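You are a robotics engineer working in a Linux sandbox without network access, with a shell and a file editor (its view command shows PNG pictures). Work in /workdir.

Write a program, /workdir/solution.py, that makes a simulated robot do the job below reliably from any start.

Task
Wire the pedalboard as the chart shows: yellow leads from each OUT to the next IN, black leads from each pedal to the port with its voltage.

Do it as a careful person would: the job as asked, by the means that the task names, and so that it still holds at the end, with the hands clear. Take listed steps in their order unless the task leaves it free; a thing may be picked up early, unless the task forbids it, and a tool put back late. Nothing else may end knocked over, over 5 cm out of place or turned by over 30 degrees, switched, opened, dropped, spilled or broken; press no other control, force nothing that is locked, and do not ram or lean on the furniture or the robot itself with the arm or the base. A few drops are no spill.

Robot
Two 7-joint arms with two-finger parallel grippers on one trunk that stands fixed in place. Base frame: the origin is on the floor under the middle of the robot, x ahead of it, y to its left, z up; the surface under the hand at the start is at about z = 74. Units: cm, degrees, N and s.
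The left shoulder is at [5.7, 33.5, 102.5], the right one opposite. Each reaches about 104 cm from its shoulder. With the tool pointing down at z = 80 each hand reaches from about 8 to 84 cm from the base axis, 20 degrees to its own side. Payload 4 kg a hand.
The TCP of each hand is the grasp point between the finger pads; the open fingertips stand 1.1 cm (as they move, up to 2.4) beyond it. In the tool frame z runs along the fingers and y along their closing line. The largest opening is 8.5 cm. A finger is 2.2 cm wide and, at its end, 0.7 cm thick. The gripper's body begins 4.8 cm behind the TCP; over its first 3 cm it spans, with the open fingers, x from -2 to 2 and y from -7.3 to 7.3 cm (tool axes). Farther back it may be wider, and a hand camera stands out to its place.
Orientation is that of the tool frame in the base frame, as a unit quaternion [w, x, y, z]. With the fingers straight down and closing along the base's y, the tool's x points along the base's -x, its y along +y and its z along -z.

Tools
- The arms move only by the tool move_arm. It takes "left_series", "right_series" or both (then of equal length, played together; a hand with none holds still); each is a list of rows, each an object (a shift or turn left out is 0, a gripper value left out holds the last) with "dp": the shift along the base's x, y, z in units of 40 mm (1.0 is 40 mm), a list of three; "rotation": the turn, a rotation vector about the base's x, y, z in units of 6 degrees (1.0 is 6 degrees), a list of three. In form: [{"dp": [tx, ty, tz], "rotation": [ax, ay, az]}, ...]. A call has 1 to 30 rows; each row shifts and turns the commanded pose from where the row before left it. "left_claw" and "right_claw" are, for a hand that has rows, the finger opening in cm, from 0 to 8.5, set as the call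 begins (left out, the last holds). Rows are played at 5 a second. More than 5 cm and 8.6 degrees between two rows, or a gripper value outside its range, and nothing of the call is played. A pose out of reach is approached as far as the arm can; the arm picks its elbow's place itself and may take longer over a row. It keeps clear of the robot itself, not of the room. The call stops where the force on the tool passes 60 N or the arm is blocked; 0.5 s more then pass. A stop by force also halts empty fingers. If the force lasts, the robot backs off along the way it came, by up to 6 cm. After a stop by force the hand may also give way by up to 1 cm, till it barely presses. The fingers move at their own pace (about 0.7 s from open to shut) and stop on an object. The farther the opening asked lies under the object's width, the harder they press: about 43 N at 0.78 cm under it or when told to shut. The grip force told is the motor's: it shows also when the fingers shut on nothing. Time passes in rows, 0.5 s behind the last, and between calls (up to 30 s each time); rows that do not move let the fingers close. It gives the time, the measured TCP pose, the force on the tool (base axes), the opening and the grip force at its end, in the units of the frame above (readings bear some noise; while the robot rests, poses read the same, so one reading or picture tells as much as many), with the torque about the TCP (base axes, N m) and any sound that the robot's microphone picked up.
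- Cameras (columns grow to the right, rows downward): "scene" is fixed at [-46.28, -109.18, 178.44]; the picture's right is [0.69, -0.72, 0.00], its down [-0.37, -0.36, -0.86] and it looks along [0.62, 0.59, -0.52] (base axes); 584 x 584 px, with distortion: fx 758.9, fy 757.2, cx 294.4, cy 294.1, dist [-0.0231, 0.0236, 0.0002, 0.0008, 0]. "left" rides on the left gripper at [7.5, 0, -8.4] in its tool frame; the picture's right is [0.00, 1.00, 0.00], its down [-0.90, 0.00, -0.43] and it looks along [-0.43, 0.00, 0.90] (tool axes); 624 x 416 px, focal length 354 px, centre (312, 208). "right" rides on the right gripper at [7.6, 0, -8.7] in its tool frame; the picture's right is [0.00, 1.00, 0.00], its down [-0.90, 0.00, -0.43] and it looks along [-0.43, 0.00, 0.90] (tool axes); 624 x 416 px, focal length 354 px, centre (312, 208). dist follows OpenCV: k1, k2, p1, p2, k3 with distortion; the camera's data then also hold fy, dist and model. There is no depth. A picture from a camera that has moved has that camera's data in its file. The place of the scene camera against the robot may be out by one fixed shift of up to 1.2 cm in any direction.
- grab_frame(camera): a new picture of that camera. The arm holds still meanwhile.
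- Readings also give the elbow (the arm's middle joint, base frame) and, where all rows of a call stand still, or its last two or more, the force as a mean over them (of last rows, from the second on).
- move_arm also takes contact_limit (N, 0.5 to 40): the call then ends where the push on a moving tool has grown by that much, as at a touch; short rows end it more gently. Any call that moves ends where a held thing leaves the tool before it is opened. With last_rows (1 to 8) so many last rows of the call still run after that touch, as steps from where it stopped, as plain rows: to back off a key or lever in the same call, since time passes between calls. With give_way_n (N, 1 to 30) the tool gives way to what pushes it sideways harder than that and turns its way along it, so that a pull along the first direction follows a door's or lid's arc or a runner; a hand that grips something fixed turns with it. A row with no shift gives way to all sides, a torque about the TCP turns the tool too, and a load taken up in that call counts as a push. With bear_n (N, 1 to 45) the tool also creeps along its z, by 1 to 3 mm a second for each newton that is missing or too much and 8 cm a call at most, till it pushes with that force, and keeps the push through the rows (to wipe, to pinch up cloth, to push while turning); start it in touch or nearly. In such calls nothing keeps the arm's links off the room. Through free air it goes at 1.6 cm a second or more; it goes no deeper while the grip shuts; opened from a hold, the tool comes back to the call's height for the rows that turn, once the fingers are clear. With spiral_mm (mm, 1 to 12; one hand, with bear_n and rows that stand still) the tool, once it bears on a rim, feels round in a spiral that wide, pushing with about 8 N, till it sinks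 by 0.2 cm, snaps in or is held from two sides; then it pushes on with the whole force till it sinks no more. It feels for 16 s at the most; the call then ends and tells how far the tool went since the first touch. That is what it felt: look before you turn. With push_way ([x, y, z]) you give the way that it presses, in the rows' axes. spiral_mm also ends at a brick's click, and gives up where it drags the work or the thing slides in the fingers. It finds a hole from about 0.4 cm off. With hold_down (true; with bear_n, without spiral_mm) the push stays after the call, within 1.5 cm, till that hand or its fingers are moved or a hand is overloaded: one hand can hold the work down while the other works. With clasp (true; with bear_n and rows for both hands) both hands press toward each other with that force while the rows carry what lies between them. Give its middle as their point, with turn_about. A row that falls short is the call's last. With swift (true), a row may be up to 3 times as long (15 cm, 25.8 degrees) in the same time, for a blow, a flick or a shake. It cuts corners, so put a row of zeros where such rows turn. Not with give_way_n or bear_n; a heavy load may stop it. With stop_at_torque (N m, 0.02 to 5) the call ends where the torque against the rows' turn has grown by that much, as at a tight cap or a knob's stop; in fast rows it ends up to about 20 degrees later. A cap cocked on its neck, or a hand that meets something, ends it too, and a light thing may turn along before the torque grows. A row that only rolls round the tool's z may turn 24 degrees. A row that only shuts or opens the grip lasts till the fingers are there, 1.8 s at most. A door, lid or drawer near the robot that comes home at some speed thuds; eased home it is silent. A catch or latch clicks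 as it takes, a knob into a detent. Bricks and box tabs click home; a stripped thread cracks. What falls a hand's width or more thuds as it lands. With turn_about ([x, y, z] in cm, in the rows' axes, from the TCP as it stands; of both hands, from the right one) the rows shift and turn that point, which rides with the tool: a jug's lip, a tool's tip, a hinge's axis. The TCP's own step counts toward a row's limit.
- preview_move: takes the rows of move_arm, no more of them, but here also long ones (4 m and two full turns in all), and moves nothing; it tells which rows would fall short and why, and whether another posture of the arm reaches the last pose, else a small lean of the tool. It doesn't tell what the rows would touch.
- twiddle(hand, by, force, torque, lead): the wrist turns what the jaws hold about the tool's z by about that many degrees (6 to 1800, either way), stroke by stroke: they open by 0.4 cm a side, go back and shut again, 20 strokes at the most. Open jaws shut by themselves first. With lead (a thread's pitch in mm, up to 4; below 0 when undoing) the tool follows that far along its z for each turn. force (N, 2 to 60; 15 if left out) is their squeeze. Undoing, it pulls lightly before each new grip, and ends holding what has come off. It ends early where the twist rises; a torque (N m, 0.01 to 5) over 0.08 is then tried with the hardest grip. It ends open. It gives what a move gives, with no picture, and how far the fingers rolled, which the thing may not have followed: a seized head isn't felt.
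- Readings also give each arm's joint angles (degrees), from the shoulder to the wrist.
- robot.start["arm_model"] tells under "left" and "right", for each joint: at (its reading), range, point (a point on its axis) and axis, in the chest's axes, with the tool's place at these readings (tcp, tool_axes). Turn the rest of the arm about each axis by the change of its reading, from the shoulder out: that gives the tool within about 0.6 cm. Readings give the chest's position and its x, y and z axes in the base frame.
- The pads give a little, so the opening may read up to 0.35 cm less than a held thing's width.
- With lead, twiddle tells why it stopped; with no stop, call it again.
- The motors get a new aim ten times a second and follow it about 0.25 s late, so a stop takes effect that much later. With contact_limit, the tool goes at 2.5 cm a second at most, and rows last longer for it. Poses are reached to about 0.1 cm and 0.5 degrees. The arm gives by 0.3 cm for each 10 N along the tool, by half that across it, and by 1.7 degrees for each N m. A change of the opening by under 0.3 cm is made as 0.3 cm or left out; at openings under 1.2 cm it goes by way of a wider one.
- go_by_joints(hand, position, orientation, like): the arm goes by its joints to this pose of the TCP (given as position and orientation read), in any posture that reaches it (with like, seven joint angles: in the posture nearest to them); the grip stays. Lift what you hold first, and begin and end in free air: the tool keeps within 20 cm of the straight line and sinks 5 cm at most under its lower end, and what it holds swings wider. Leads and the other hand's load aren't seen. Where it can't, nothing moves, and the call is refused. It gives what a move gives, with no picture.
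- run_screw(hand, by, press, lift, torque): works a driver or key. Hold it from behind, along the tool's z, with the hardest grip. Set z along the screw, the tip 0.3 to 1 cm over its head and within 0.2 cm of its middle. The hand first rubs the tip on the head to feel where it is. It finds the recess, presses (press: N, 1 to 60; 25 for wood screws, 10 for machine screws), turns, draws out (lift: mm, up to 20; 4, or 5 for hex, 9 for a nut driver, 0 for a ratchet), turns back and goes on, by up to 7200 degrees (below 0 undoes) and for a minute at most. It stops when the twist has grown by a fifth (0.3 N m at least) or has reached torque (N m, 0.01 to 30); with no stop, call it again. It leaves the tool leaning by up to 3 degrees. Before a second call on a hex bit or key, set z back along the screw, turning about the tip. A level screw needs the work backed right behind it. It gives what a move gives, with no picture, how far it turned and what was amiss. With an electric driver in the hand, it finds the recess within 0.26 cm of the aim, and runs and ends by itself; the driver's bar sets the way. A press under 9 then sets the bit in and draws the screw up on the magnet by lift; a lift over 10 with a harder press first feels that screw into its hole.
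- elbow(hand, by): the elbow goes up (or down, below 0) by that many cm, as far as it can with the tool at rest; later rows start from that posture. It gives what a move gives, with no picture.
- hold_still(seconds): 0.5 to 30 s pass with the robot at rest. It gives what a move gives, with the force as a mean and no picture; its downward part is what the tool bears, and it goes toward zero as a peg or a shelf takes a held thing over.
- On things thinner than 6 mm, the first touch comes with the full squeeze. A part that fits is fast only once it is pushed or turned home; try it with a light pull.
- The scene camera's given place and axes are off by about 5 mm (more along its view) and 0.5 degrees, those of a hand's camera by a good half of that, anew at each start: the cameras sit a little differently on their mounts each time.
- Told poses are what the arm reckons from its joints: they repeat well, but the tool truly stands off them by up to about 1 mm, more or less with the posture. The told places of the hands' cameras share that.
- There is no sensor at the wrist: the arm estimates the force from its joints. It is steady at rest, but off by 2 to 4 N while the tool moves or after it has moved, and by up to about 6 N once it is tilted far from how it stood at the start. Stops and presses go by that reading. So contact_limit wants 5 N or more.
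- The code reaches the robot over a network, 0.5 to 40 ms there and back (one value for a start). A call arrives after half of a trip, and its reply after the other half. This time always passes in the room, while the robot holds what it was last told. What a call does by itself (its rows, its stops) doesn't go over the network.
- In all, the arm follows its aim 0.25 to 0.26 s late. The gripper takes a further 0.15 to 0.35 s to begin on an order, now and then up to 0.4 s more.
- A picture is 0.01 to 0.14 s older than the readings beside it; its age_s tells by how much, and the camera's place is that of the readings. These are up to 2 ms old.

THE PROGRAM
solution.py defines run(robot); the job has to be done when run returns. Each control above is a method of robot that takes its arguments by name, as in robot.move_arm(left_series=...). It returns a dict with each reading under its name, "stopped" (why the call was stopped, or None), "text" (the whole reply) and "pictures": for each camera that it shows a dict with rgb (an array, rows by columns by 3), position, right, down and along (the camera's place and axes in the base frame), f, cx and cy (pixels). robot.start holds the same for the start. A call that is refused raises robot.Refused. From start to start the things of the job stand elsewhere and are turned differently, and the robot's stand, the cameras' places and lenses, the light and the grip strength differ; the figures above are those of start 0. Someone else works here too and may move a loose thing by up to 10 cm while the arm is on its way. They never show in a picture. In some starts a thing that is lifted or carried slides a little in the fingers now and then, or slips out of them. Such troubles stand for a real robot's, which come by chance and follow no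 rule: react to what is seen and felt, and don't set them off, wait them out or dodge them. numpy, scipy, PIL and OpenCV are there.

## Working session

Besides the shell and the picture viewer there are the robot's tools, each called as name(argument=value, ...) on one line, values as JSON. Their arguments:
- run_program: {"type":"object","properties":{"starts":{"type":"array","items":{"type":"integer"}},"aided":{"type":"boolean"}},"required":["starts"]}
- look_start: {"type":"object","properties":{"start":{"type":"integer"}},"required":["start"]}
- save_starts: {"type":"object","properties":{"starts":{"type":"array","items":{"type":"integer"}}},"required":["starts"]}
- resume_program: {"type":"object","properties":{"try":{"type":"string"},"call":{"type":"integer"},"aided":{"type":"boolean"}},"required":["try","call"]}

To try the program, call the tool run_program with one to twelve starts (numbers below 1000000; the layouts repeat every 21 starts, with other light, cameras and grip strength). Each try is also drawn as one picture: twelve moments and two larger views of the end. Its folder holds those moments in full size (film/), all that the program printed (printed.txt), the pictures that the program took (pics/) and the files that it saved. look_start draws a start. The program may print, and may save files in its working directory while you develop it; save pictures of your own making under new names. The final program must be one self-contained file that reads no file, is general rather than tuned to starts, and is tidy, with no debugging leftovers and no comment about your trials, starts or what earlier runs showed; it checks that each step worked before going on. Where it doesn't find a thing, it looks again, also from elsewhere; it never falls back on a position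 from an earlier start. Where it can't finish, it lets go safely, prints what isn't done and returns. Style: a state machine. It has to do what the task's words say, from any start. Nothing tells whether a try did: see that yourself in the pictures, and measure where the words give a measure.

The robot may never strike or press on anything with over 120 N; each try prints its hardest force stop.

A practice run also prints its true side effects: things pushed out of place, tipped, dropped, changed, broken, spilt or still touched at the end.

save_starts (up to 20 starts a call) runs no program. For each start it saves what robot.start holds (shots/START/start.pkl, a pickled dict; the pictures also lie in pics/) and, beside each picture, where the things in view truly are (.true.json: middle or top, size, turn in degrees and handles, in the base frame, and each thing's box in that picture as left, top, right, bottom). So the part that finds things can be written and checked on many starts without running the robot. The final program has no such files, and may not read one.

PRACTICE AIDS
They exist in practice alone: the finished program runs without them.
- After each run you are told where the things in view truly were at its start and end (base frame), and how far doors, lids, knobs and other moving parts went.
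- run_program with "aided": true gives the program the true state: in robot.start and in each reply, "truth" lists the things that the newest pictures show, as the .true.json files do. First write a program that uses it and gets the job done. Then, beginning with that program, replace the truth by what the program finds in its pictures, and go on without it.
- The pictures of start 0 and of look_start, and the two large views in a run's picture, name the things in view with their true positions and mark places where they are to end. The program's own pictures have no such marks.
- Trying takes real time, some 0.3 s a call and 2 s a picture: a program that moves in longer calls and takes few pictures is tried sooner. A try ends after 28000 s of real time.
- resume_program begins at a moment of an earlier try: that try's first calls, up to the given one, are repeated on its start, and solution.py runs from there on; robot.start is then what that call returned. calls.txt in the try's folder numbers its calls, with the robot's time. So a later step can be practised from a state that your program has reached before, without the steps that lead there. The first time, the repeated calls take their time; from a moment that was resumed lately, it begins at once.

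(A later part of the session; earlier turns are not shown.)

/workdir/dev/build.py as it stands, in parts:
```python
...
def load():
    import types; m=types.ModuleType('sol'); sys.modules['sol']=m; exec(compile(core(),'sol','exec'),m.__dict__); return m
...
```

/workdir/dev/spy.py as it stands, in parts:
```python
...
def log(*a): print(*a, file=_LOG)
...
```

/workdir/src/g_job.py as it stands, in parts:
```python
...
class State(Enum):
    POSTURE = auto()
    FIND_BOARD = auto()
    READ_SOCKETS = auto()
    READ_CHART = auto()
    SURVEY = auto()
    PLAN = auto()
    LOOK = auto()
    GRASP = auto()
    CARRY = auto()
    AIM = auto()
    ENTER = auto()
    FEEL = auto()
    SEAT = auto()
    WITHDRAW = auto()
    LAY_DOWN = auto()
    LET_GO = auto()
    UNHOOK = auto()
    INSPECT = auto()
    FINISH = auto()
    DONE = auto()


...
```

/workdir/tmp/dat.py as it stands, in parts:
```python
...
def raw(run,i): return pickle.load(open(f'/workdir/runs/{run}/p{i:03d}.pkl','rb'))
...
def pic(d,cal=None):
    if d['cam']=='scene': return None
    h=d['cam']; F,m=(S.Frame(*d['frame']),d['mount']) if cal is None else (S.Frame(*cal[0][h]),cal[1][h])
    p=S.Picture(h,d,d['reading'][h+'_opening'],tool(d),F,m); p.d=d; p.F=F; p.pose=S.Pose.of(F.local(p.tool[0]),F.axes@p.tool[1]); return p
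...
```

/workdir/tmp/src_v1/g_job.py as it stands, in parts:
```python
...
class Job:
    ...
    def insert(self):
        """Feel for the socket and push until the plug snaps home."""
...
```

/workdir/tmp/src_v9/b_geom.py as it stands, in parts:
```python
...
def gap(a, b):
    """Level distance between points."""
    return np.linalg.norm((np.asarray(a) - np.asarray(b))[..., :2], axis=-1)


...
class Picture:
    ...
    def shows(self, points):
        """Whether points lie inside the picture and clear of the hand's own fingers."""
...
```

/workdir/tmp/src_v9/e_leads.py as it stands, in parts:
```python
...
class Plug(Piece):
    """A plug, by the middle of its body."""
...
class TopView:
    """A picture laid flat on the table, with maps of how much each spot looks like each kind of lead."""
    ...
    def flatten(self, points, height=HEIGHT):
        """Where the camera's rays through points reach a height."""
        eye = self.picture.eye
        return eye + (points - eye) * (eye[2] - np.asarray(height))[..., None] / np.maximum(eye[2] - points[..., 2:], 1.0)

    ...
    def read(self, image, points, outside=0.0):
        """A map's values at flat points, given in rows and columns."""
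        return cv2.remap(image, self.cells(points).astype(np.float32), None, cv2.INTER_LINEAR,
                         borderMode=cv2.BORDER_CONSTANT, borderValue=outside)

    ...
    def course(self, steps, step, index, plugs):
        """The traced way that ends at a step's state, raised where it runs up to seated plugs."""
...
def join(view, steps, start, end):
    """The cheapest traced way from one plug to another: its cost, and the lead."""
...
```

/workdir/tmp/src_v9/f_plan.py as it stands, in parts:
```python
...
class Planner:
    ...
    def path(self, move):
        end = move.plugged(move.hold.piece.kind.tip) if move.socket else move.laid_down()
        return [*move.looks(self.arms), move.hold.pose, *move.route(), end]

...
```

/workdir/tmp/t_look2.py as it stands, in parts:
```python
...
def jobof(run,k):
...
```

View /workdir/runs/027_start25676/film.png

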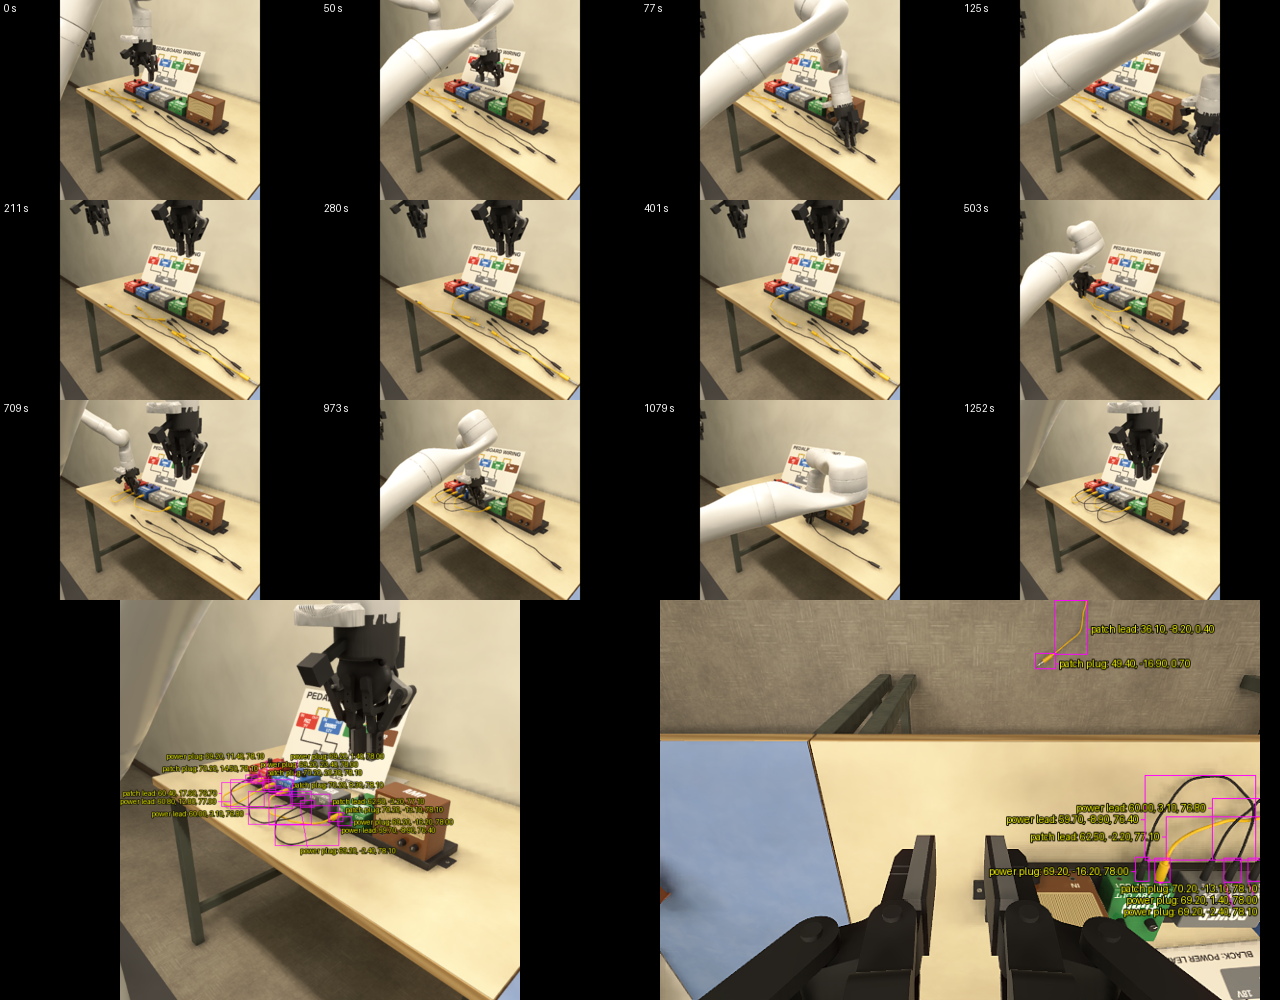

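```bash
cd /workdir; python3 tmp/sv.py 027_start25676:1,3,4,5,6,7; python3 tmp/lg.py 027_start25676 2-5 | cut -c1-210
```

```text
MOVE 2 right black Plug(-8.55 -52.18 0.55 y-98 p0 m0.92) tilt0 turn0 roll0 -> lay (-10 -55 y-100) (-10 -55 y-100)
#70 t=109.7 l[-28.72 44.5 36.09] [0 5 0] op8.52 F[-1 0 0] r[-15.46 -51.02 15.46] [-98 0 0] op1.96 F[1 -1 1]
#72 pic 22 right LOOK
#73 t=112.3 l[-28.72 44.52 36.09] [0 5 0] op8.52 F[-1 0 0] r[-8.32 -52.06 9.48] [-98 0 0] op1.96 F[-1 -1 2]
#75 pic 23 right LOOK
   seen Plug(-8.35 -52.03 0.55 y-100 p0 m0.85)
#76 t=116.2 r[-8.37 -51.86 3.98] [-100 0 0] op1.96 F[1 -1 2] {cl: 14.0}
#77 t=118.9 r[-8.32 -51.86 2.49] [-99 0 0] op1.96 F[1 0 2] {cl: 6.0} STOP stopped in row 10 (right hand): touch
#78 t=119.6 r[-8.31 -51.87 2.49] [-99 0 0] op1.96 F[1 0 2]
#79 t=121.0 r[-8.3 -51.83 2.59] [-99 0 0] op1.12 F[0 0 1]
#80 t=125.5 r[-10.35 -55.03 8.44] [-101 0 0] op1.12 F[1 0 1] {cl: 14.0}
#81 t=128.0 r[-10.28 -54.95 3.51] [-100 0 0] op1.12 F[0 -1 3] {cl: 14.0}
#82 t=129.1 r[-10.28 -54.95 3.52] [-100 0 0] op1.96 F[0 -1 3]
#83 t=134.9 r[-13.35 -55.01 16.57] [-101 0 0] op1.96 F[-1 0 -1] {cl: 14.0}
#84 t=138.3 l[-25.03 17.12 40.98] [0 8 0] op8.52 F[-1 1 -1] r[-25.04 -28.85 40.92] [0 8 0] op1.96 F[2 -2 0]
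#86 pic 24 left SURVEY
#88 pic 25 right SURVEY
S2 edges [-20.8  55.7 -64.1] ok=True
      yellow Plug(-9.72 34.02 0.70 y81 p0 m0.98) Plug(-12.80 1.58 0.70 y-91 p0 m0.98)
      yellow Plug(-4.98 35.53 0.70 y87 p0 m0.98) Plug(-6.77 2.95 0.70 y-93 p0 m0.98)
      yellow Plug(-15.01 43.66 0.70 y105 p0 m0.98) Plug(-4.51 12.98 0.70 y-64 p0 m0.91)
      black Plug(-15.84 -3.39 0.55 y92 p0 m0.95) Plug(-14.79 -40.43 0.55 y-88 p0 m0.92)
      black Plug(-15.10 -55.29 0.55 y-104 p0 m0.92) Plug(-6.62 -19.14 0.55 y77 p0 m0.92)
      black Plug(-10.59 -55.40 0.55 y-102 p0 m0.91) Plug(-3.69 -18.97 0.55 y80 p0 m0.91)
MOVE 3 right yellow Plug(-12.80 1.58 0.70 y-91 p0 m0.98) tilt0 turn0 roll0 -> lay (-13 -10 y-91) (-13 -60 y-91)
#90 t=146.2 l[-28.76 44.53 36.08] [0 5 0] op8.52 F[-1 1 0] r[-19.83 1.85 15.41] [-91 0 0] op2.24 F[0 0 1]
#92 pic 26 right LOOK
#93 t=148.5 l[-28.75 44.52 36.08] [0 5 0] op8.52 F[-1 1 0] r[-12.78 1.42 9.44] [-91 0 0] op2.24 F[1 -1 1]
#95 pic 27 right LOOK
   seen Plug(-12.77 1.52 0.70 y-92 p0 m0.98)
#96 t=152.5 r[-12.73 1.71 3.99] [-92 0 0] op2.24 F[0 0 2] {cl: 14.0}
#97 t=155.2 r[-12.77 1.72 2.47] [-92 0 0] op2.24 F[0 -2 4] {cl: 6.0} STOP stopped in row 10 (right hand): touch
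#98 t=155.9 r[-12.78 1.75 2.58] [-92 0 0] op2.24 F[0 -2 3]
#99 t=157.0 r[-12.69 1.65 2.61] [-92 0 0] op1.36 F[0 -2 4]
#100 t=184.2 r[-13.45 -59.46 8.25] [-91 0 0] op1.36 F[1 1 0] {cl: 14.0}
#101 t=186.7 r[-13.39 -59.38 3.35] [-91 0 0] op1.36 F[1 0 1] {cl: 14.0}
#102 t=187.8 r[-13.4 -59.38 3.34] [-91 0 0] op2.20 F[1 0 1]
#103 t=193.7 r[-16.4 -59.45 16.44] [-91 0 0] op2.24 F[1 0 0] {cl: 14.0}
#104 t=196.8 l[-25. 17.11 40.95] [0 8 0] op8.52 F[-1 1 -1] r[-24.94 -28.9 40.95] [0 8 0] op2.24 F[1 -1 2]
#106 pic 28 left SURVEY
#108 pic 29 right SURVEY
#109 t=202.5 l[-25.02 26.15 41.1 ] [0 8 0] op8.52 F[-2 0 0] r[-25.02 -19.85 41.05] [0 8 0] op2.24 F[0 -2 1]
#111 pic 30 left SURVEY
#113 pic 31 right SURVEY
#114 t=211.0 l[-24.96 5.32 40.99] [0 8 0] op8.52 F[-2 -1 -1] r[-24.99 -40.91 41.02] [0 8 0] op2.24 F[1 -2 1]
#116 pic 32 left SURVEY
#118 pic 33 right SURVEY
S3 edges [-20.8  55.7 -64.1] ok=False
      yellow Plug(-7.77 -14.60 0.70 y-47 p0 m0.91) Plug(-18.73 15.38 0.70 y100 p0 m0.97)
      yellow Plug(-10.57 -30.53 0.70 y-86 p0 m0.86) Plug(-8.51 2.22 0.70 y86 p0 m0.98)
      yellow Plug(-13.54 -59.71 0.70 y-92 p0 m0.94) Plug(-11.72 -27.18 0.27 y82 p0 m0.00)
      black Plug(-15.86 -3.27 0.55 y91 p0 m0.90) Plug(-14.74 -40.49 0.55 y-89 p0 m0.92)
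      black Plug(-10.52 -55.41 0.55 y-102 p0 m0.90) Plug(-3.77 -19.02 0.55 y80 p0 m0.90)
      black Plug(-15.14 -55.31 0.55 y-104 p0 m0.88) Plug(-7.06 -19.18 0.55 y79 p0 m0.89)
MOVE 4 left yellow Plug(-8.51 2.22 0.70 y86 p0 m0.98) tilt12 turn0 roll0 -> blue OUT (-10 6 y43) (-6 9 y0) (-6 9 y0)
#120 t=224.5 l[-15.78 -0.09 15.52] [86 12 0] op2.36 F[-2 1 -2] r[-28.6 -43.42 36.07] [0 5 0] op2.24 F[1 -1 0]
#122 pic 34 left LOOK
#123 t=227.0 l[-8.57 0.69 9.4 ] [85 12 0] op2.36 F[-1 2 0] r[-28.51 -43.48 36.09] [0 5 0] op2.24 F[1 0 0]
#125 pic 35 left LOOK
   seen Plug(-8.41 2.20 0.70 y86 p0 m0.99)
#126 t=231.0 l[-8.51 1.51 4.2 ] [85 12 0] op2.32 F[0 0 1] {cl: 14.0}
#127 t=233.7 l[-8.5 1.46 2.6 ] [86 12 0] op2.36 F[-1 2 4] {cl: 6.0}
#128 t=234.4 l[-8.55 1.51 2.71] [86 12 0] op2.32 F[0 1 -1]
#129 t=235.6 l[-8.48 1.45 2.78] [86 12 0] op1.40 F[-1 1 -1]
#130 t=243.0 l[-6.18 8.82 6.06] [0 12 0] op1.40 F[-3 2 2] {cl: 14.0}
#132 pic 36 left AIM
#133 t=244.7 l[-6.04 8.82 6.14] [0 12 0] op1.40 F[-4 2 0]
   slide 0.20
#134 t=247.1 l[-4.12 8.77 6.08] [0 12 0] op1.40 F[-8 3 0] {cl: 10.0}
#135 t=247.8 l[-4.12 8.78 6.06] [0 12 0] op1.40 F[-6 1 0]
   depth 1.27
#136 t=249.3 l[-3.39 8.76 6.1 ] [0 12 0] op1.40 F[-12 3 1] {cl: 14.0}
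#137 t=250.0 l[-3.4 8.78 6.08] [0 12 0] op1.40 F[-6 1 0]
#138 t=252.3 l[-2.16 8.78 6.1 ] [0 11 0] op1.40 F[-24 4 5] {cl: 22.0}  ['heard: snap']
#139 t=253.0 l[-2.19 8.8 6.05] [0 12 0] op1.40 F[-4 0 0]
   depth 3.19
#140 t=254.3 l[-2.12 8.88 6.13] [0 12 0] op2.24 F[0 2 1]
#141 t=260.9 l[-5.1 8.78 19.05] [0 12 0] op2.24 F[0 1 -1] {cl: 14.0}
#142 t=262.4 l[-3.55 8.83 18.81] [0 12 0] op2.24 F[-2 2 0] r[-28.57 -43.51 36.09] [1 5 0] op2.24 F[2 0 0]
#144 pic 37 left INSPECT
   plugged {} 1
#145 t=266.4 l[-24.89 17.05 40.98] [0 8 0] op2.24 F[-1 0 0] r[-25.02 -28.84 41.04] [0 8 0] op2.24 F[1 0 1]
#147 pic 38 left SURVEY
#149 pic 39 right SURVEY
#150 t=271.5 l[-25.01 26.18 41.02] [0 8 0] op2.24 F[-2 1 -2] r[-24.96 -19.8 41.01] [0 8 0] op2.24 F[1 -1 0]
#152 pic 40 left SURVEY
#154 pic 41 right SURVEY
#155 t=279.7 l[-25.03 5.2 41.08] [0 8 0] op2.24 F[0 1 -1] r[-24.94 -40.82 41.01] [0 8 0] op2.24 F[1 0 0]
#157 pic 42 left SURVEY
#159 pic 43 right SURVEY
S4 edges [-20.8  55.7 -64.1] ok=False
      yellow blue OUT(-1.55 8.81 4.10 y0 p0 m1.00) Plug(-12.61 -16.35 0.70 y-82 p0 m0.96)
      yellow Plug(-13.55 -59.66 0.70 y-92 p0 m0.94) Plug(-11.97 -27.07 0.70 y85 p0 m0.97)
      yellow Plug(-11.78 -8.13 0.70 y-64 p0 m0.92) Plug(-20.49 23.02 0.27 y92 p0 m0.00)
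      black Plug(-15.93 -3.43 0.55 y92 p0 m0.91) Plug(-14.74 -40.44 0.55 y-89 p0 m0.92)
      black Plug(-7.09 -19.15 0.55 y79 p0 m0.93) Plug(-15.15 -55.28 0.55 y-104 p0 m0.88)
      black Plug(-10.54 -55.40 0.55 y-102 p0 m0.89) Plug(-3.72 -18.98 0.55 y79 p0 m0.92)
#160 t=300.0 go_b l[-24.75 5.25 36.05] [113 -44 0] op2.24 F[-1 2 1]
MOVE 5 left yellow Piece(-14.78 -0.29 0.27 y-67 p0 m1.00) tilt-44 turn180 roll0 -> lay (-11 -11 y-74) (-11 -11 y-74)
#162 t=302.7 l[-24.8 5.29 12.63] [113 -44 0] op1.44 F[-1 1 2] r[-28.67 -43.55 36.07] [0 5 0] op2.24 F[2 -1 0]
#164 pic 44 left LOOK
#165 t=304.8 l[-16.95 4.89 7.85] [113 -44 0] op1.44 F[-2 1 1] r[-28.52 -43.55 36.07] [0 5 0] op2.24 F[1 -2 -1]
#167 pic 45 left LOOK
   seen Piece(-14.83 -0.21 0.27 y-69 p0 m0.98)
#168 t=308.6 l[-15.45 1.48 4.17] [111 -44 0] op1.44 F[1 1 1] {cl: 14.0}
#169 t=311.4 l[-15.48 1.49 2.57] [111 -44 0] op1.44 F[0 2 3] {cl: 6.0} STOP stopped in row 11 (left hand): touch
#170 t=312.2 l[-15.49 1.46 2.68] [111 -44 0] op1.44 F[0 2 2]
#171 t=313.3 l[-15.49 1.47 2.68] [111 -44 0] op0.40 F[0 2 2]
#172 t=321.0 l[-11.49 -9.09 8.93] [105 -44 0] op0.40 F[-2 3 0] {cl: 14.0}
#173 t=323.5 l[-11.52 -9.11 3.81] [105 -44 0] op0.40 F[1 2 3] {cl: 14.0}
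#174 t=324.6 l[-11.53 -9.1 3.83] [105 -44 0] op1.40 F[1 2 3]
#175 t=330.5 l[-14.54 -9.06 16.82] [105 -44 0] op1.40 F[-1 2 -2] {cl: 14.0}  ['heard: thud, thud']
#176 t=334.3 l[-25.07 17.21 41. ] [0 8 0] op1.40 F[0 0 -2] r[-24.99 -28.84 41.03] [0 8 0] op2.24 F[1 -2 1]
#178 pic 46 left SURVEY
#180 pic 47 right SURVEY
#181 t=339.0 l[-25.01 26.11 41.03] [0 8 0] op1.40 F[-1 0 0] r[-24.99 -19.95 40.87] [0 8 0] op2.20 F[1 -2 0]
#183 pic 48 left SURVEY
#185 pic 49 right SURVEY
#186 t=346.1 l[-25.01 5.06 40.88] [0 8 0] op1.40 F[-1 2 0] r[-25. -40.91 41.13] [0 8 0] op2.24 F[1 -2 1]
#188 pic 50 left SURVEY
#190 pic 51 right SURVEY
S5 edges [-20.8  55.7 -64.1] ok=False
      yellow blue OUT(-1.55 8.81 4.10 y0 p0 m1.00) Plug(-16.76 -14.36 0.70 y-90 p0 m0.94)
      yellow Plug(-13.54 -59.69 0.70 y-92 p0 m0.95) Plug(-11.95 -27.06 0.70 y85 p0 m0.97)
      black Plug(-16.29 -3.35 0.55 y82 p0 m0.92) Plug(-14.75 -40.32 0.55 y-87 p0 m0.92)
      black Plug(-6.55 -19.25 0.55 y88 p0 m0.92) Plug(-15.07 -55.35 0.55 y-104 p0 m0.88)
      black Plug(-10.54 -55.41 0.55 y-102 p0 m0.89) Plug(-3.73 -19.00 0.55 y79 p0 m0.91)
#191 t=358.0 go_b l[-28.79 44.54 36.02] [0 5 0] op1.40 F[-1 -1 -1]
```

View /workdir/tmp/v.png

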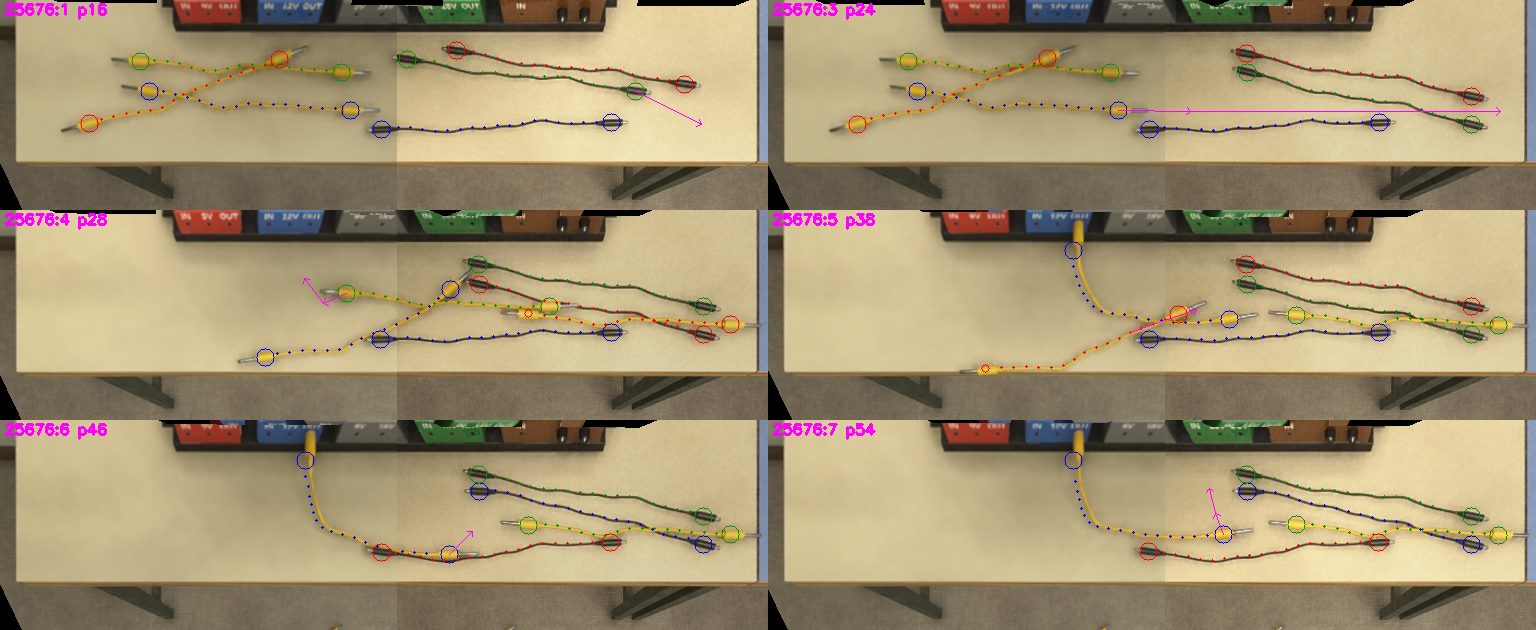

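```bash
cd /workdir; cat tmp/dat.py; cat tmp/rdbg.py; cat tmp/t_look2.py | head -40; cat tmp/psim.py; cat tmp/rs.py
```

```text
import sys; sys.path.insert(0,'/workdir/dev'); import build; S=build.load()
import pickle,glob,numpy as np,cv2
np.set_printoptions(suppress=True,linewidth=200,precision=2)
def raw(run,i): return pickle.load(open(f'/workdir/runs/{run}/p{i:03d}.pkl','rb'))
from scipy.spatial.transform import Rotation
def tool(d):
    h=d['cam']; w,x,y,z=d['reading'][h+'_orientation']; return np.array(d['reading'][h+'_position']),Rotation.from_quat([x,y,z,w]).as_matrix()
def pic(d,cal=None):
    if d['cam']=='scene': return None
    h=d['cam']; F,m=(S.Frame(*d['frame']),d['mount']) if cal is None else (S.Frame(*cal[0][h]),cal[1][h])
    p=S.Picture(h,d,d['reading'][h+'_opening'],tool(d),F,m); p.d=d; p.F=F; p.pose=S.Pose.of(F.local(p.tool[0]),F.axes@p.tool[1]); return p
def cal(run): return pickle.load(open(f'/workdir/runs/{run}/cal2.pkl','rb'))
def pics(run,tag=None):
    D=[pickle.load(open(f,'rb')) for f in sorted(glob.glob(f'/workdir/runs/{run}/p[0-9]*.pkl'))]
    return [pic(d) for d in D if d['cam']!='scene' and (tag is None or d['tag']==tag)]
R8=['008_start%d'%s for s in (1,4,6,9,11,14,15,17)]
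def calpics(run,tag):
    F,M=pickle.load(open(f'/workdir/runs/{run}/cal.pkl','rb')); P=pics(run,tag)
    for p in P: p.frame=S.Frame(*F[p.hand]); p.locate(p.frame,M[p.hand])
    return P
def board():
    V=dict(zip([(p,l) for p in S.PEDALS[:2] for l in('IN','power','OUT')]+[('grey',l) for l in('9V','18V','12V')]+[('green',l) for l in('IN','power','OUT')]+[('brown','IN')],[28.9,25.8,22.7,16.9,13.8,10.7,3.8,0,-3.8,-10.7,-13.8,-16.9,-24.2]))
    return S.Board({k:S.Socket(k[0],k[1],v) for k,v in V.items()})
def draw(view,leads,extra=()):
    im=(view.picture.sample(view.picture.rgb,view.points)*np.where(view.valid,1,.6)[...,None]).astype(np.uint8).copy()
    C=lambda p:tuple(int(x) for x in view.cells(view.flatten(np.asarray(p,float))).round())
    for p in extra: cv2.circle(im,C(p.middle),4,(255,255,255),1)
    for i,l in enumerate(leads):
        col=[(255,0,0),(0,160,0),(0,0,255)][i%3]
        for a,b in zip(l.course,l.course[1:]): cv2.line(im,C(a),C(b),col,1)
        for p in l.plugs: cv2.line(im,C(p.rear),C(p.tip),col,1); cv2.circle(im,C(p.tip),3,col,-1)
    return np.ascontiguousarray(im[::-1,::-1])
def truth_plugs(p):
    out=[]
    for t in p.d['truth'] or []:
        if 'plug' in t['name']: out.append((S.PATCH if 'patch' in t['name'] else S.POWER,np.array(t['centre']),t['yaw']+90,t['tilt']))
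    return out
"""rdbg.py run move: options of the first open link in a real survey"""
import sys; sys.path.insert(0,'/workdir/tmp')
from t_look2 import *
from psim import mv
run=sys.argv[1]
for m in sys.argv[2:]:
    job=jobof(run,survey_before(run,int(m)))
    P=job.planner; links=job.open_links; sh=P.share_out(links)
    for l in links: print(l, l in sh and ([S.np.round(p.middle[:2],1) for p in sh[l].plugs], P.way_out(sh[l],links[:links.index(l)])))
    link=links[0]; lead=sh[link]; plug,socket,side=P.next_plug(lead,link); print(plug.middle,socket,side,'mire',P.mire(lead,plug.middle))
    for name,o in (('seat',P.seatings(lead,plug,socket,side)),('stage',P.stagings(lead,plug,socket,side)),('clear',P.clearings(lead,plug)),('drag',P.drags(lead,plug)),('fetch',P.fetchings(link))):
        o=sorted(o,key=lambda x:x[0]); print(name,len(o),[('%.1f'%c,mv(m),P.is_clear(m)) for c,m in o[:4]])
    print([mv(m) for m in S.itertools.islice(job.proposals(),6)])
"""why LOOK failed: replays the LOOK pictures of each failed LOOK"""
import sys,re,types; sys.path.insert(0,'/workdir/tmp')
from dat import *
from t_look import truth
from dataclasses import replace
def jobof(run,k):
    D=pickle.load(open(f'/workdir/runs/{run}/s{k:03d}.pkl','rb'))
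    st={'arm_model':D['arm_model'],'chest position':D['chest']}
    job=S.Job(types.SimpleNamespace(start=st)); a=job.arms
    a.frames={h:S.Frame(np.array(o),y) for h,(o,y) in D['frames'].items()}; a.mounts=D['mounts']
    job.sockets={k:S.Socket(k[0],l,v) for k,(l,v) in D['sockets'].items()}; B=job.board=S.Board(job.sockets); B.front,B.left,B.right=D['edges']; B.edges_known=True
    job.links=S.list_links(job.sockets,['red','blue','green','brown'])
    so=lambda k:k and next(s for s in job.sockets.values() if (s.box,s.label)==tuple(k))
    job.plugged={so(k):x for k,x in D['plugged'].items()}
    K={k.name:k for k in S.KINDS}
    leads=[S.Lead(K[l['plugs'][0]['kind']],[S.Plug(K[p['kind']],p['middle'],p['yaw'],p['pitch'],p['match'],so(p['socket'])) for p in l['plugs']],l['course']) for l in D['leads']]
    job.tried=[None if i is None else job.links[i] for i in D['tried']]
    job.planner=S.Planner(a,B,leads,job.made,job.setbacks); job.D=D
    return job
def survey_before(run,m):
    L=open(f'/workdir/runs/{run}/log.txt').read().split('\n')
    i=next((i for i,l in enumerate(L) if l.startswith(f'MOVE {m} ')),len(L)-1); j=max(k for k in range(i) if re.match(r'S\d+ ',L[k])); return int(L[j].split()[0][1:])
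if __name__=='__main__':
  for run in sys.argv[1:]:
    T=open(f'runs/{run}/log.txt').read().split('MOVE ')[1:]
    for t in T:
        if 'LOOK -> LET_GO' not in t: continue
        g=re.match(r'(\d+) (\w+) (\w+) (Plug|Piece)\((\S+) (\S+) (\S+) y(\S+) p.*?tilt(\S+) turn(\S+) roll(\S+)',t)
        if not g: continue
        P=[int(x) for x in re.findall(r'pic (\d+)',t[:t.index('LOOK -> LET_GO')])]; job=jobof(run,survey_before(run,int(g[1])))
        kind=S.PATCH if g[3]=='yellow' else S.POWER; piece=getattr(S,g[4])(kind,np.array([float(g[5]),float(g[6]),float(g[7])]),float(g[8])); p0=piece
        views=[];si=[]
        for i in P:
            views.append(S.TopView(pic(raw(run,i)),job.board,piece.middle,(9.,9.),cell=0.06)); piece=views[-1].search(piece,np.arange(-2.4,2.5,.3) if g[4]=='Plug' else [0.0],np.arange(-3,3.1,.2),range(-24,25,8)); si.append(piece)
        s='%s/%s %s %s search %s'%(run[14-5:],g[1],g[4],p0.middle.round(1),[round(float(x.match),2) for x in si])
        if len(P)==2:
            f=S.fit_piece(S.triangulate(views,si),views); s+=' free %s y%.0f p%.0f m%.2f'%(f.middle.round(2),f.yaw,f.pitch,f.match)
            if f.middle[2]<f.radius+0.45 and f.pitch>-8: f=S.fit_piece(f,views[1:],lying=True); s+=' flat m%.2f'%f.match
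            h=S.Hold(g[2],f,float(g[9]),float(g[10]),float(g[11])); s+=' gap %.2f reach %.1f'%(S.hand_gap(h.pose,h.opening,job.board.skin).min(),job.arms.slack(g[2],h.pose.place,h.pose.axes[:,2]))
            tr=truth(views[1].picture,f) if g[4]=='Plug' else None
"""Offline kinematic test of the planner: psim.py [-v] layouts..."""
import sys; sys.path.insert(0,'/workdir/tmp')
from dat import *
import json,types,time
from dataclasses import replace
from scipy.optimize import brentq
def sockets():
    d=dict(board().sockets)
    for p,v in zip(S.PEDALS,('9V','12V','18V')): d[p,'power']=S.Socket(p,v,d[p,'power'].v)
    return d
def resample(P):
    s=np.r_[0,np.cumsum(np.linalg.norm(np.diff(P,axis=0),axis=1))]; t=np.linspace(0,s[-1],int(round(s[-1]))+1)
    return np.stack([np.interp(t,s,P[:,i]) for i in range(3)],1)
def curve(kind,a,b):
    t=np.linspace(0,1,60)[:,None]
    def B(k): return (1-t)**3*a.rear+3*(1-t)**2*t*(a.rear-k*a.axis)+3*(1-t)*t*t*(b.rear-k*b.axis)+t**3*b.rear
    L=lambda k:np.linalg.norm(np.diff(B(k),axis=0),axis=1).sum()-kind.cable_length
    k=8.0 if not(a.socket or b.socket) else (brentq(L,0.5,60) if L(0.5)<0 else 3.0)
    P=resample(B(k)); n=len(P); rise=np.zeros(n)
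    for p,away in ((a,np.arange(n)),(b,np.arange(n)[::-1])): rise=np.maximum(rise,bool(p.socket)*np.cos(np.minimum(away,16)*np.pi/32)**2)
    P[:,2]=kind.cable_radius+rise*(4.1-kind.cable_radius); return P
def lead(kind,a,b): return S.Lead(kind,[a,b],curve(kind,a,b))
def lying(kind,p,yaw): return S.Plug(kind,S.lifted(np.array(p,float),kind.radius),float(yaw))
OFF={0:-2.5,1:-7.5,2:-2.5,3:-7.5,4:-7.5,5:-12.5,7:-7.5,8:-12.5,9:2.5,10:-2.5,11:2.5,12:-7.5,13:-7.5,14:-2.5,15:-17.5,16:-7.5,17:-7.5,18:-7.5,19:-17.5,20:-7.5}
def setup(n):
    st=pickle.load(open(f'/workdir/shots/{n}/start.pkl','rb')); T=json.load(open(glob.glob(f'/workdir/shots/{n}/pics/*scene*.true.json')[0]))
    T=T if isinstance(T,list) else T.get('things',T)
    F=S.Frame(np.array([70.8,OFF[n],74.0]),0.0) if n!=6 else S.Frame(S.Frame(np.array([63.5,36.6,74.0]),44.9).base([0,11.43,0]),44.9)
    job=S.Job(types.SimpleNamespace(start=st)); job.arms.frames={h:F for h in S.HANDS}
    job.sockets=sockets(); B=job.board=S.Board(job.sockets); B.front,B.left,B.right=-21,57.3,-62.4; job.links=S.list_links(job.sockets,['red','blue','green','brown'])
    P=[t for t in T if 'plug' in t['name']]; leads=[]
    C=np.array([t for t in T if 'lead' in t['name']][-1]['corners']); e=C[0],C[np.argmax(S.gap(C,C[0]))]; d=S.unit(e[0]-e[1])
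    P+=[dict(name='power plug',centre=e[i]+s*2.5*d,yaw=S.bearing(d)-90) for i,s in ((0,1),(1,-1))]
    for a,b in zip(P[::2],P[1::2]):
        kind=S.PATCH if 'patch' in a['name'] else S.POWER; ca,cb=F.local(a['centre']),F.local(b['centre']); pl=[]
        for t,c,o in ((a,ca,cb),(b,cb,ca)):
            yaw=t['yaw']+90-F.yaw
            if S.heading(yaw)@(c-o)<0: yaw-=180
            pl.append(lying(kind,c-S.heading(yaw)*(kind.tip-1)/2,S.wrap(yaw)))
        leads.append(lead(kind,*pl))
    return job,leads
def apply(job,leads,m):
    p=m.hold.piece; L=min((l for l in leads if l.kind is p.kind),key=lambda l:S.gap(l.beads[:,:3],p.middle).min()); k=L.kind; length=k.cable_length+5.1
    places=[pl for pl,_ in m.stations]; held=min(L.plugs,key=lambda q:S.gap(q.middle,p.middle)+99*(bool(q.socket) and not p.socket)); job.plugged.pop(p.socket,None); far=L.far_plug(held); behind=S.gap(held.middle,p.middle)
    if m.socket:
        new=S.Plug.seated(k,m.socket); job.plugged[m.socket]=0.0
        if not far.socket:
            tail=S.trail(L,far.middle,p.middle,*places[:3]); head=np.array([-15.0,m.socket.v,0]); tail=tail.copy(); tail[0]=0.7*tail[0]-0.3*16; d=S.unit(S.lifted(tail-head,0)); far=lying(k,head+d*(length-8.5),S.bearing(d))
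    elif any(pl[2]>30 for pl in places):
        yaw=m.stations[-1][1]; new=lying(k,places[-1],yaw); far=lying(k,places[-1]-length*S.heading(yaw),S.wrap(yaw+180))
    elif behind>9 and not far.socket or (isinstance(p,S.Plug) and abs(S.wrap(m.stations[-1][1]-p.yaw))<1e-6):
        d=S.lifted(places[-1]-p.middle,0); new=lying(k,held.middle+d,held.yaw); far=far if far.socket else lying(k,far.middle+d*[0.6,1,0],far.yaw)
    else:
        yaw=m.stations[-1][1]
        if S.heading(p.yaw)@held.axis<0: yaw+=180
        new=lying(k,places[-1]+behind*S.heading(yaw),S.wrap(yaw))
        if not far.socket:
            tail=S.trail(L,far.middle,p.middle,*places); d=S.unit(S.lifted(tail-places[-1],0)); far=lying(k,places[-1]+d*(length-behind),S.bearing(d))
    leads[leads.index(L)]=lead(k,new,far)
def mv(m): p=m.hold.piece; return '%s %s%s(%.0f,%.0f)%s%s%s>%s' % (m.hold.hand[0], p.kind.name[0].upper(), '' if isinstance(p,S.Plug) else 'c',p.middle[0],p.middle[1],'t%.0f'%m.hold.tilt if m.hold.tilt else '', 'T'*bool(m.hold.turn), 'R'*bool(m.hold.roll)+'H'*any(s[0][2]>30 for s in m.stations), m.socket and '%s%s'%(m.socket.box[:3],m.socket.label) or '(%.0f,%.0f)'%tuple(m.stations[-1][0][:2]))
def render(job,leads):
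    im=np.full((130,500,3),225,np.uint8); C=lambda p:(int((58-p[1])*4.1),int((9-p[0])*4.1))
    for lo,hi in job.board.boxes: cv2.rectangle(im,C(lo),C(hi),(150,150,150),-1)
    cv2.line(im,C((-21,58)),C((-21,-63)),(0,0,0))
    for l in leads:
        col=(0,170,230) if l.kind is S.PATCH else (0,0,0)
        for a,b in zip(l.course,l.course[1:]): cv2.line(im,C(a),C(b),col,1)
        for p in l.plugs: cv2.line(im,C(p.at(-1.5)),C(p.at(1.5)),col,4); cv2.line(im,C(p.rear),C(p.tip),col,1)
    return im
def play(n,limit=32):
    job,leads=setup(n); out=[]; ims=[render(job,leads)]
    while job.open_links and len(out)<limit:
        job.planner=S.Planner(job.arms,job.board,leads,job.made,job.setbacks); job.tried.append(job.open_links[0])
        m=next(job.proposals(),None)
        if m is None: out.append('STUCK'); break
        out.append(mv(m)); job.made.append(m); apply(job,leads,m); job.moved=getattr(job,'moved',None); ims.append(render(job,leads)); cv2.putText(ims[-1],out[-1],(4,14),0,.45,(200,0,0))
    return out,ims,job
if __name__=='__main__':
    v='-v' in sys.argv; ns=[int(a) for a in sys.argv[1:] if a[0]!='-'] or range(21)
    for n in ns:
        out,ims,job=play(n); print(n,len(out),'open',len(job.open_links),'cable',sum('c(' in o for o in out),' | '.join(out) if v else '',flush=True)
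    while len(ims)%3: ims.append(ims[0]*0)
    cv2.imwrite('/workdir/tmp/v.png',np.vstack([np.hstack(ims[i:i+3]) for i in range(0,len(ims),3)]))
import sys,os; sys.path.insert(0,'/workdir/tmp')
from t_look2 import survey_before
os.system(f'python3 /workdir/dev/resume.py {sys.argv[1]} {survey_before(sys.argv[1],int(sys.argv[2]))} /workdir/dev/x7.py')
```

```bash
cd /workdir; cat > tmp/t_edge.py <<'E'
import sys,re,glob
runs=sorted(sum([glob.glob('/workdir/runs/'+a+'*') for a in sys.argv[2:]],[])); lim=float(sys.argv[1])
for run in runs:
    L=open(run+'/log.txt').read().split('\n'); mv='start'; prev=[]; out=[]; i=0
    while i<len(L):
        l=L[i]
        if l.startswith('MOVE'):
            g=re.match(r'MOVE (\d+) (\w)\w+ (\w)\w+ (.*?)\((\S+) (\S+) .*-> (.*?) ?(\(.*)?$',l); st=g[8] or ''
            mv='%s %s%s(%.0f,%.0f)>%s'%(g[1],g[3].upper(),'c'*(g[4]=='Piece'),float(g[5]),float(g[6]),g[7].replace(' ','') if g[7]!='lay' else st[st.rfind('('):].replace(' ',','))
        g=re.match(r'S\d+ edges \[ *(\S+) +(\S+) +(\S+) *\]',l)
        if g:
            front=float(g[1]); now=[]
            while L[i+1].startswith('      '):
                i+=1
                if L[i].count('Plug(')<2: continue
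                for u,v,m in re.findall(r'Plug\((\S+) (\S+) \S+ y\S+ p\S+ m(\S+)\)',L[i]):
                    now.append((L[i].split()[0][0].upper(),float(u)-front,float(v),float(m)))
            for k,mg,v,m in now:
                if mg<lim and not any(k==a and abs(mg-b)<0.4 and abs(v-c)<2 for a,b,c,_ in prev): out.append('%s: %s m%.1f v%.0f%s'%(mv,k,mg,v,'' if m else '?'))
            prev=now
        i+=1
    if out: print(run[14:],' | '.join(out))
E
python3 tmp/t_edge.py 2.2 021_ 022_ 023_ 026_ 027_
```

```text
021_start49 start: B m2.1 v-37
021_start52 start: B m0.9 v-45
022_start105 34 B(-15,-3)>blue12V: Y m0.4 v-13
022_start111 21 Y(-10,-17)>(-12,-7,y92): B m2.0 v-3
023_start126 39 Bc(-10,-36)>(-16,-33,y84): B m2.1 v-58 | 41 Bc(-15,-31)>(-12,-38,y106): B m1.3 v-60 | 42 B(-12,-31)>(-16,-17,y106): B m2.1 v-60
023_start147 23 Yc(-10,-33)>(-10,-24,y80): B m2.1 v-58
023_start70 start: B m2.1 v-37
023_start73 start: B m1.0 v-43
026_start178 start: B m1.0 v-45
027_start23338 start: B m2.0 v-37
027_start25676 3 Y(-13,2)>(-13,-60,y-91): Y m2.1 v15 | 4 Y(-9,2)>blueOUT: Y m0.3 v23?
```

```bash
cd /workdir; cat > tmp/t_drag.py <<'E'
import sys,re,glob,pickle,numpy as np,itertools
runs=sorted(sum([glob.glob('/workdir/runs/'+a+'*') for a in sys.argv[2:]],[]),key=lambda r:int(r.split('start')[1])%21); lim=float(sys.argv[1])
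for run in runs:
    L=open(run+'/log.txt').read().split('\n'); mv=None; out=[]; last=None
    for l in L:
        if l.startswith('MOVE'):
            g=re.match(r'MOVE (\d+) (\w)\w+ (\w)\w+ (.*?)\((\S+) (\S+) .*-> (.*?) ?(\(.*)?$',l); st=g[8] or ''
            mv='%s %s%s(%.0f,%.0f)>%s'%(g[1],g[3].upper(),'c'*(g[4]=='Piece'),float(g[5]),float(g[6]),g[7].replace(' ','') if g[7]!='lay' else st[st.rfind('('):].split(' y')[0].replace(' ',',')+')'); at=np.array([float(g[5]),float(g[6])]); kind=g[3]
        g=re.match(r'S(\d+) edges',l)
        if g:
            now=pickle.load(open(run+'/s%03d.pkl'%int(g[1]),'rb'))['leads']
            if last and mv and len(now)==len(last)==6:
                own=min((a for a in last if a['plugs'][0]['kind'][0]==kind),key=lambda a:np.linalg.norm(a['course'][:,:2]-at,axis=1).min())
                for k in ('yellow','black'):
                    A=[a for a in last if a['plugs'][0]['kind']==k and a is not own]; B=[b for b in now if b['plugs'][0]['kind']==k]
                    def d(a,b):
                        P=[p['middle'][:2] for p in a['plugs']]; Q=[p['middle'][:2] for p in b['plugs']]
                        return min(max(np.linalg.norm(P[0]-Q[i]),np.linalg.norm(P[1]-Q[1-i])) for i in (0,1))
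                    best=min(itertools.permutations(B,len(A)),key=lambda o:sum(map(d,A,o)))
                    for a,b in zip(A,best):
                        if d(a,b)>lim and all(p['match'] for p in a['plugs']): out.append('%s: %s%.0f'%(mv,k[0].upper(),d(a,b)))
            last=now; mv=None
    n=int(run.split('start')[1]); print('L%d'%(n%21),n,' | '.join(out))
E
python3 tmp/t_drag.py 8 022_ 023_ 026_ 027_
```

```text
L0 105 2 B(-5,-38)>(-10,-55): B16 | 33 B(-6,-24)>(-15,-3): B12 | 34 B(-15,-3)>blue12V: Y14 | 34 B(-15,-3)>blue12V: B13
L0 147 2 B(-5,-36)>(-10,-54): B16 | 6 Y(-18,7)>blueIN: B9 | 14 B(-10,-54)>(-13,-58): B9 | 24 Yc(-11,-28)>(-15,-22): B8 | 41 Y(-13,-12)>(-7,-16): B14
L0 126 42 B(-12,-31)>(-16,-17): B15 | 43 B(-16,-17)>blue12V: Y28 | 43 B(-16,-17)>blue12V: B10 | 44 B(-15,-17)>grey12V: Y25
L0 189 
L0 168 2 B(-5,-37)>(-10,-54): B16
L0 28770 2 B(-5,-37)>(-10,-54): B16
L1 64 
L1 169 13 B(-6,-18)>blue12V: Y14
L2 65 17 B(-8,-17)>blue12V: B9
L2 170 
L3 66 
L3 21003 
L4 67 
L4 21781 
L5 68 3 Y(-6,8)>(-10,-56): Y42 | 3 Y(-6,8)>(-10,-56): B9 | 14 B(-11,-23)>blue12V: Y16
L5 22559 3 Y(-6,5)>(-10,-59): Y42
L6 111 21 Y(-10,-17)>(-12,-7): B10 | 23 Y(-17,-12)>(-13,-3): B10 | 28 B(-18,6)>(-16,17): Y9
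L6 153 
L6 132 
L6 174 
L6 29553 14 B(-6,-6)>grey18V: Y10
L7 70 4 Y(-7,3)>greenIN: Y21
L7 23338 4 Y(-7,3)>greenIN: Y21
L8 71 
L8 176 15 B(-17,-9)>blue12V: Y22
L9 72 8 B(-17,0)>red9V: Y25
L9 24117 8 B(-17,-0)>red9V: Y25 | 13 B(-8,-18)>(-16,-16): B9
L10 73 10 B(-9,-14)>(-16,16): Y11 | 11 B(-17,17)>red9V: Y13
L10 178 
L11 95 2 B(-9,2)>(-16,19): B13 | 3 B(-10,-16)>(-7,-59): B32 | 4 B(-12,-48)>(-12,-54): Y11 | 5 Y(-4,-0)>(-15,-59): Y18
L11 24896 2 B(-9,4)>(-16,20): B13
L12 75 
L12 180 
L13 181 1 B(-9,-38)>(-12,-54): B16 | 13 B(-13,-16)>blue12V: Y13
L14 77 3 Y(-13,5)>(-13,-56): Y11 | 13 B(-7,-16)>blue12V: Y16
L14 25676 1 B(-10,-44)>(-15,-55): B8 | 3 Y(-13,2)>(-13,-60): Y34 | 3 Y(-13,2)>(-13,-60): Y29
L15 78 2 Y(-7,2)>(-8,-58): Y13 | 8 B(-14,-5)>red9V: B15
L15 183 3 Y(-6,2)>(-10,-59): Y33 | 4 B(-11,-42)>(-15,-59): B11 | 5 Y(-9,12)>blueOUT: Y8 | 6 Y(-16,38)>(-9,51): B12 | 7 Y(-7,-14)>greenIN: B12 | 10 B(-14,-16)>red9V: B20
L16 26455 2 B(-4,-46)>(-10,-53): B9 | 4 Y(-13,3)>greenIN: B20 | 5 Y(-3,47)>(-9,53): B20 | 12 B(-15,-3)>grey9V: B23 | 13 B(-7,-55)>layHOIST: B22
L17 59 
L17 80 6 Y(-14,12)>blueOUT: Y13
L17 185 
L18 81 4 Y(-4,8)>(-9,-59): Y10
L18 27234 4 Y(-4,10)>(-9,-58): Y23 | 14 B(-11,-18)>blue12V: Y12
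L19 61 
L19 82 
L19 187 15 B(-7,-17)>grey18V: Y8 | 17 B(-16,-1)>grey18V: B15
L20 28013 13 B(-16,14)>blue12V: B14
```

```bash
cd /workdir; cat > tmp/t_over.py <<'E'
import sys,re,glob,itertools; sys.path.insert(0,'/workdir/tmp')
from t_look2 import *
def crossings(a,b):
    d=S.gap(a.course[:,None],b.course); near=d.argmin(1); 
    way=np.gradient(b.course,axis=0)[near]; off=a.course-b.course[near]; side=np.sign(way[:,0]*off[:,1]-way[:,1]*off[:,0])
    return [i for i in range(len(side)-1) if side[i]!=side[i+1] and d.min(1)[i]<1.2]
def lift(a,b,i,views):
    pa=a.course[max(i-4,0):i+6]; ob=np.argsort(b.course[:,1]); bu=np.interp(pa[:,1],b.course[ob,1],b.course[ob,0],left=np.nan,right=np.nan)
    apart=pa[:,0]-bu; ok=np.abs(apart)<2.0; pa,apart=pa[ok],apart[ok]
    mid=pa-np.outer(apart/2,S.INWARD); off=np.arange(-2,2.01,.1); sp=[]
    for v in views:
        seen=v.read(v.maps[a.kind],v.flatten(mid[:,None]+off[:,None]*S.INWARD)); seen=np.maximum(seen-0.3,0)+1e-6; seen/=seen.sum(1,keepdims=True)
        sp.append(np.sqrt(seen@off**2-(seen@off)**2))
    w=np.clip(apart,-0.4,0.4); w=w-w.mean()
    return 2*(w@(sp[1]-sp[0]))/max(np.abs(w).sum(),1e-6)
runs=sorted(sum([glob.glob('runs/'+a+'*') for a in sys.argv[1:]],[]),key=lambda r:int(r.split('start')[1])%21)
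for run in runs:
    run=run[5:]; job=jobof(run,0); cal=(job.D['frames'],job.D['mounts']); P=[]; T=[]
    for i in range(job.D['n']):
        d=raw(run,i)
        if d['tag']=='READ_SOCKETS': P.append(pic(d,cal))
        if d['tag']=='SURVEY': T.append(pic(d,cal))
    out=[]; L=sorted(job.planner.leads,key=lambda l:(l.kind.name,l.course[:,0].mean()))
    for a,b in itertools.combinations(L,2):
        if a.kind is not b.kind: continue
        for i in crossings(a,b):
            c=a.course[i]; top=min(T[:2],key=lambda p:S.gap(p.eye,c)); cot=lambda p:(c[0]-p.eye[0])/p.eye[2]
            box=c+np.array([[x,y,0] for x in (-2.5,2.5) for y in (-4,4)])
            O=[p for p in P if p.shows(box).all() and abs(cot(p)-cot(top))>0.35]; res=[]
            for p in O:
                V=[S.TopView(q,job.board,c,(7.,9.)) for q in (top,p)]; res.append('%.2f[%.1f]'%(lift(a,b,i,V)/(cot(p)-cot(top)),cot(p)-cot(top)))
            out.append('%s %d/%d (%.0f,%.0f) %s'%(a.kind.name[0].upper(),L.index(a),L.index(b),c[0],c[1],' '.join(res)))
    n=int(run.split('start')[1]); print('L%d'%(n%21),n,' | '.join(out),flush=True)
E
python3 tmp/t_over.py 023_ 026_ 027_
```

```text
L0 147 B 1/2 (-2,-21) -0.12[0.5] | B 1/2 (-2,-30) 
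L0 126 B 1/2 (-2,-20) -0.20[0.5] | B 1/2 (-3,-30) 
L0 189 B 1/2 (-2,-22) -0.10[0.5] | B 1/2 (-2,-31) 
L0 168 B 1/2 (-2,-23) -0.13[0.6] | B 1/2 (-2,-31) 
L0 28770 B 1/2 (-3,-32)  | B 1/2 (-2,-23) -0.11[0.5]
L1 169 B 0/1 (-13,-21)  | B 1/2 (-9,-32) 
L2 65 B 1/2 (-7,-18) 
L2 170 B 1/2 (-6,-17) 0.26[0.4]
L3 21003 
L4 21781 B 1/2 (-7,-29) 
L5 68 Y 4/5 (-8,18) 
L5 22559 Y 4/5 (-8,15) 
L6 153 B 0/1 (-17,-13) 
L6 132 B 0/1 (-17,-10) 
L6 174 B 0/1 (-17,-13) 
L6 29553 B 0/1 (-17,-11) 
L7 70 Y 4/5 (-5,24) -0.02[0.5] | Y 4/5 (-3,30) 
L7 23338 Y 4/5 (-6,21) -0.26[0.4] | Y 4/5 (-4,29) 
L8 71 
L8 176 
L9 24117 B 1/2 (-6,-30) 
L10 73 
L10 178 
L11 24896 
L12 75 B 1/2 (-7,-29) 
L12 180 B 1/2 (-7,-29) 
L13 181 B 1/2 (-9,-34) 
L14 25676 Y 3/4 (-10,29)  | Y 4/5 (-5,15) 0.12[0.4]
L15 183 Y 4/5 (-2,31) 
L16 26455 B 1/2 (-6,-35) 
L17 80 
L17 185 
L18 27234 Y 3/4 (-9,19)  | Y 4/5 (-5,34)  | Y 4/5 (-4,28) 0.10[0.4]
L19 82 Y 4/5 (-8,28) 
L19 187 Y 4/5 (-8,28) 
L20 28013 
```

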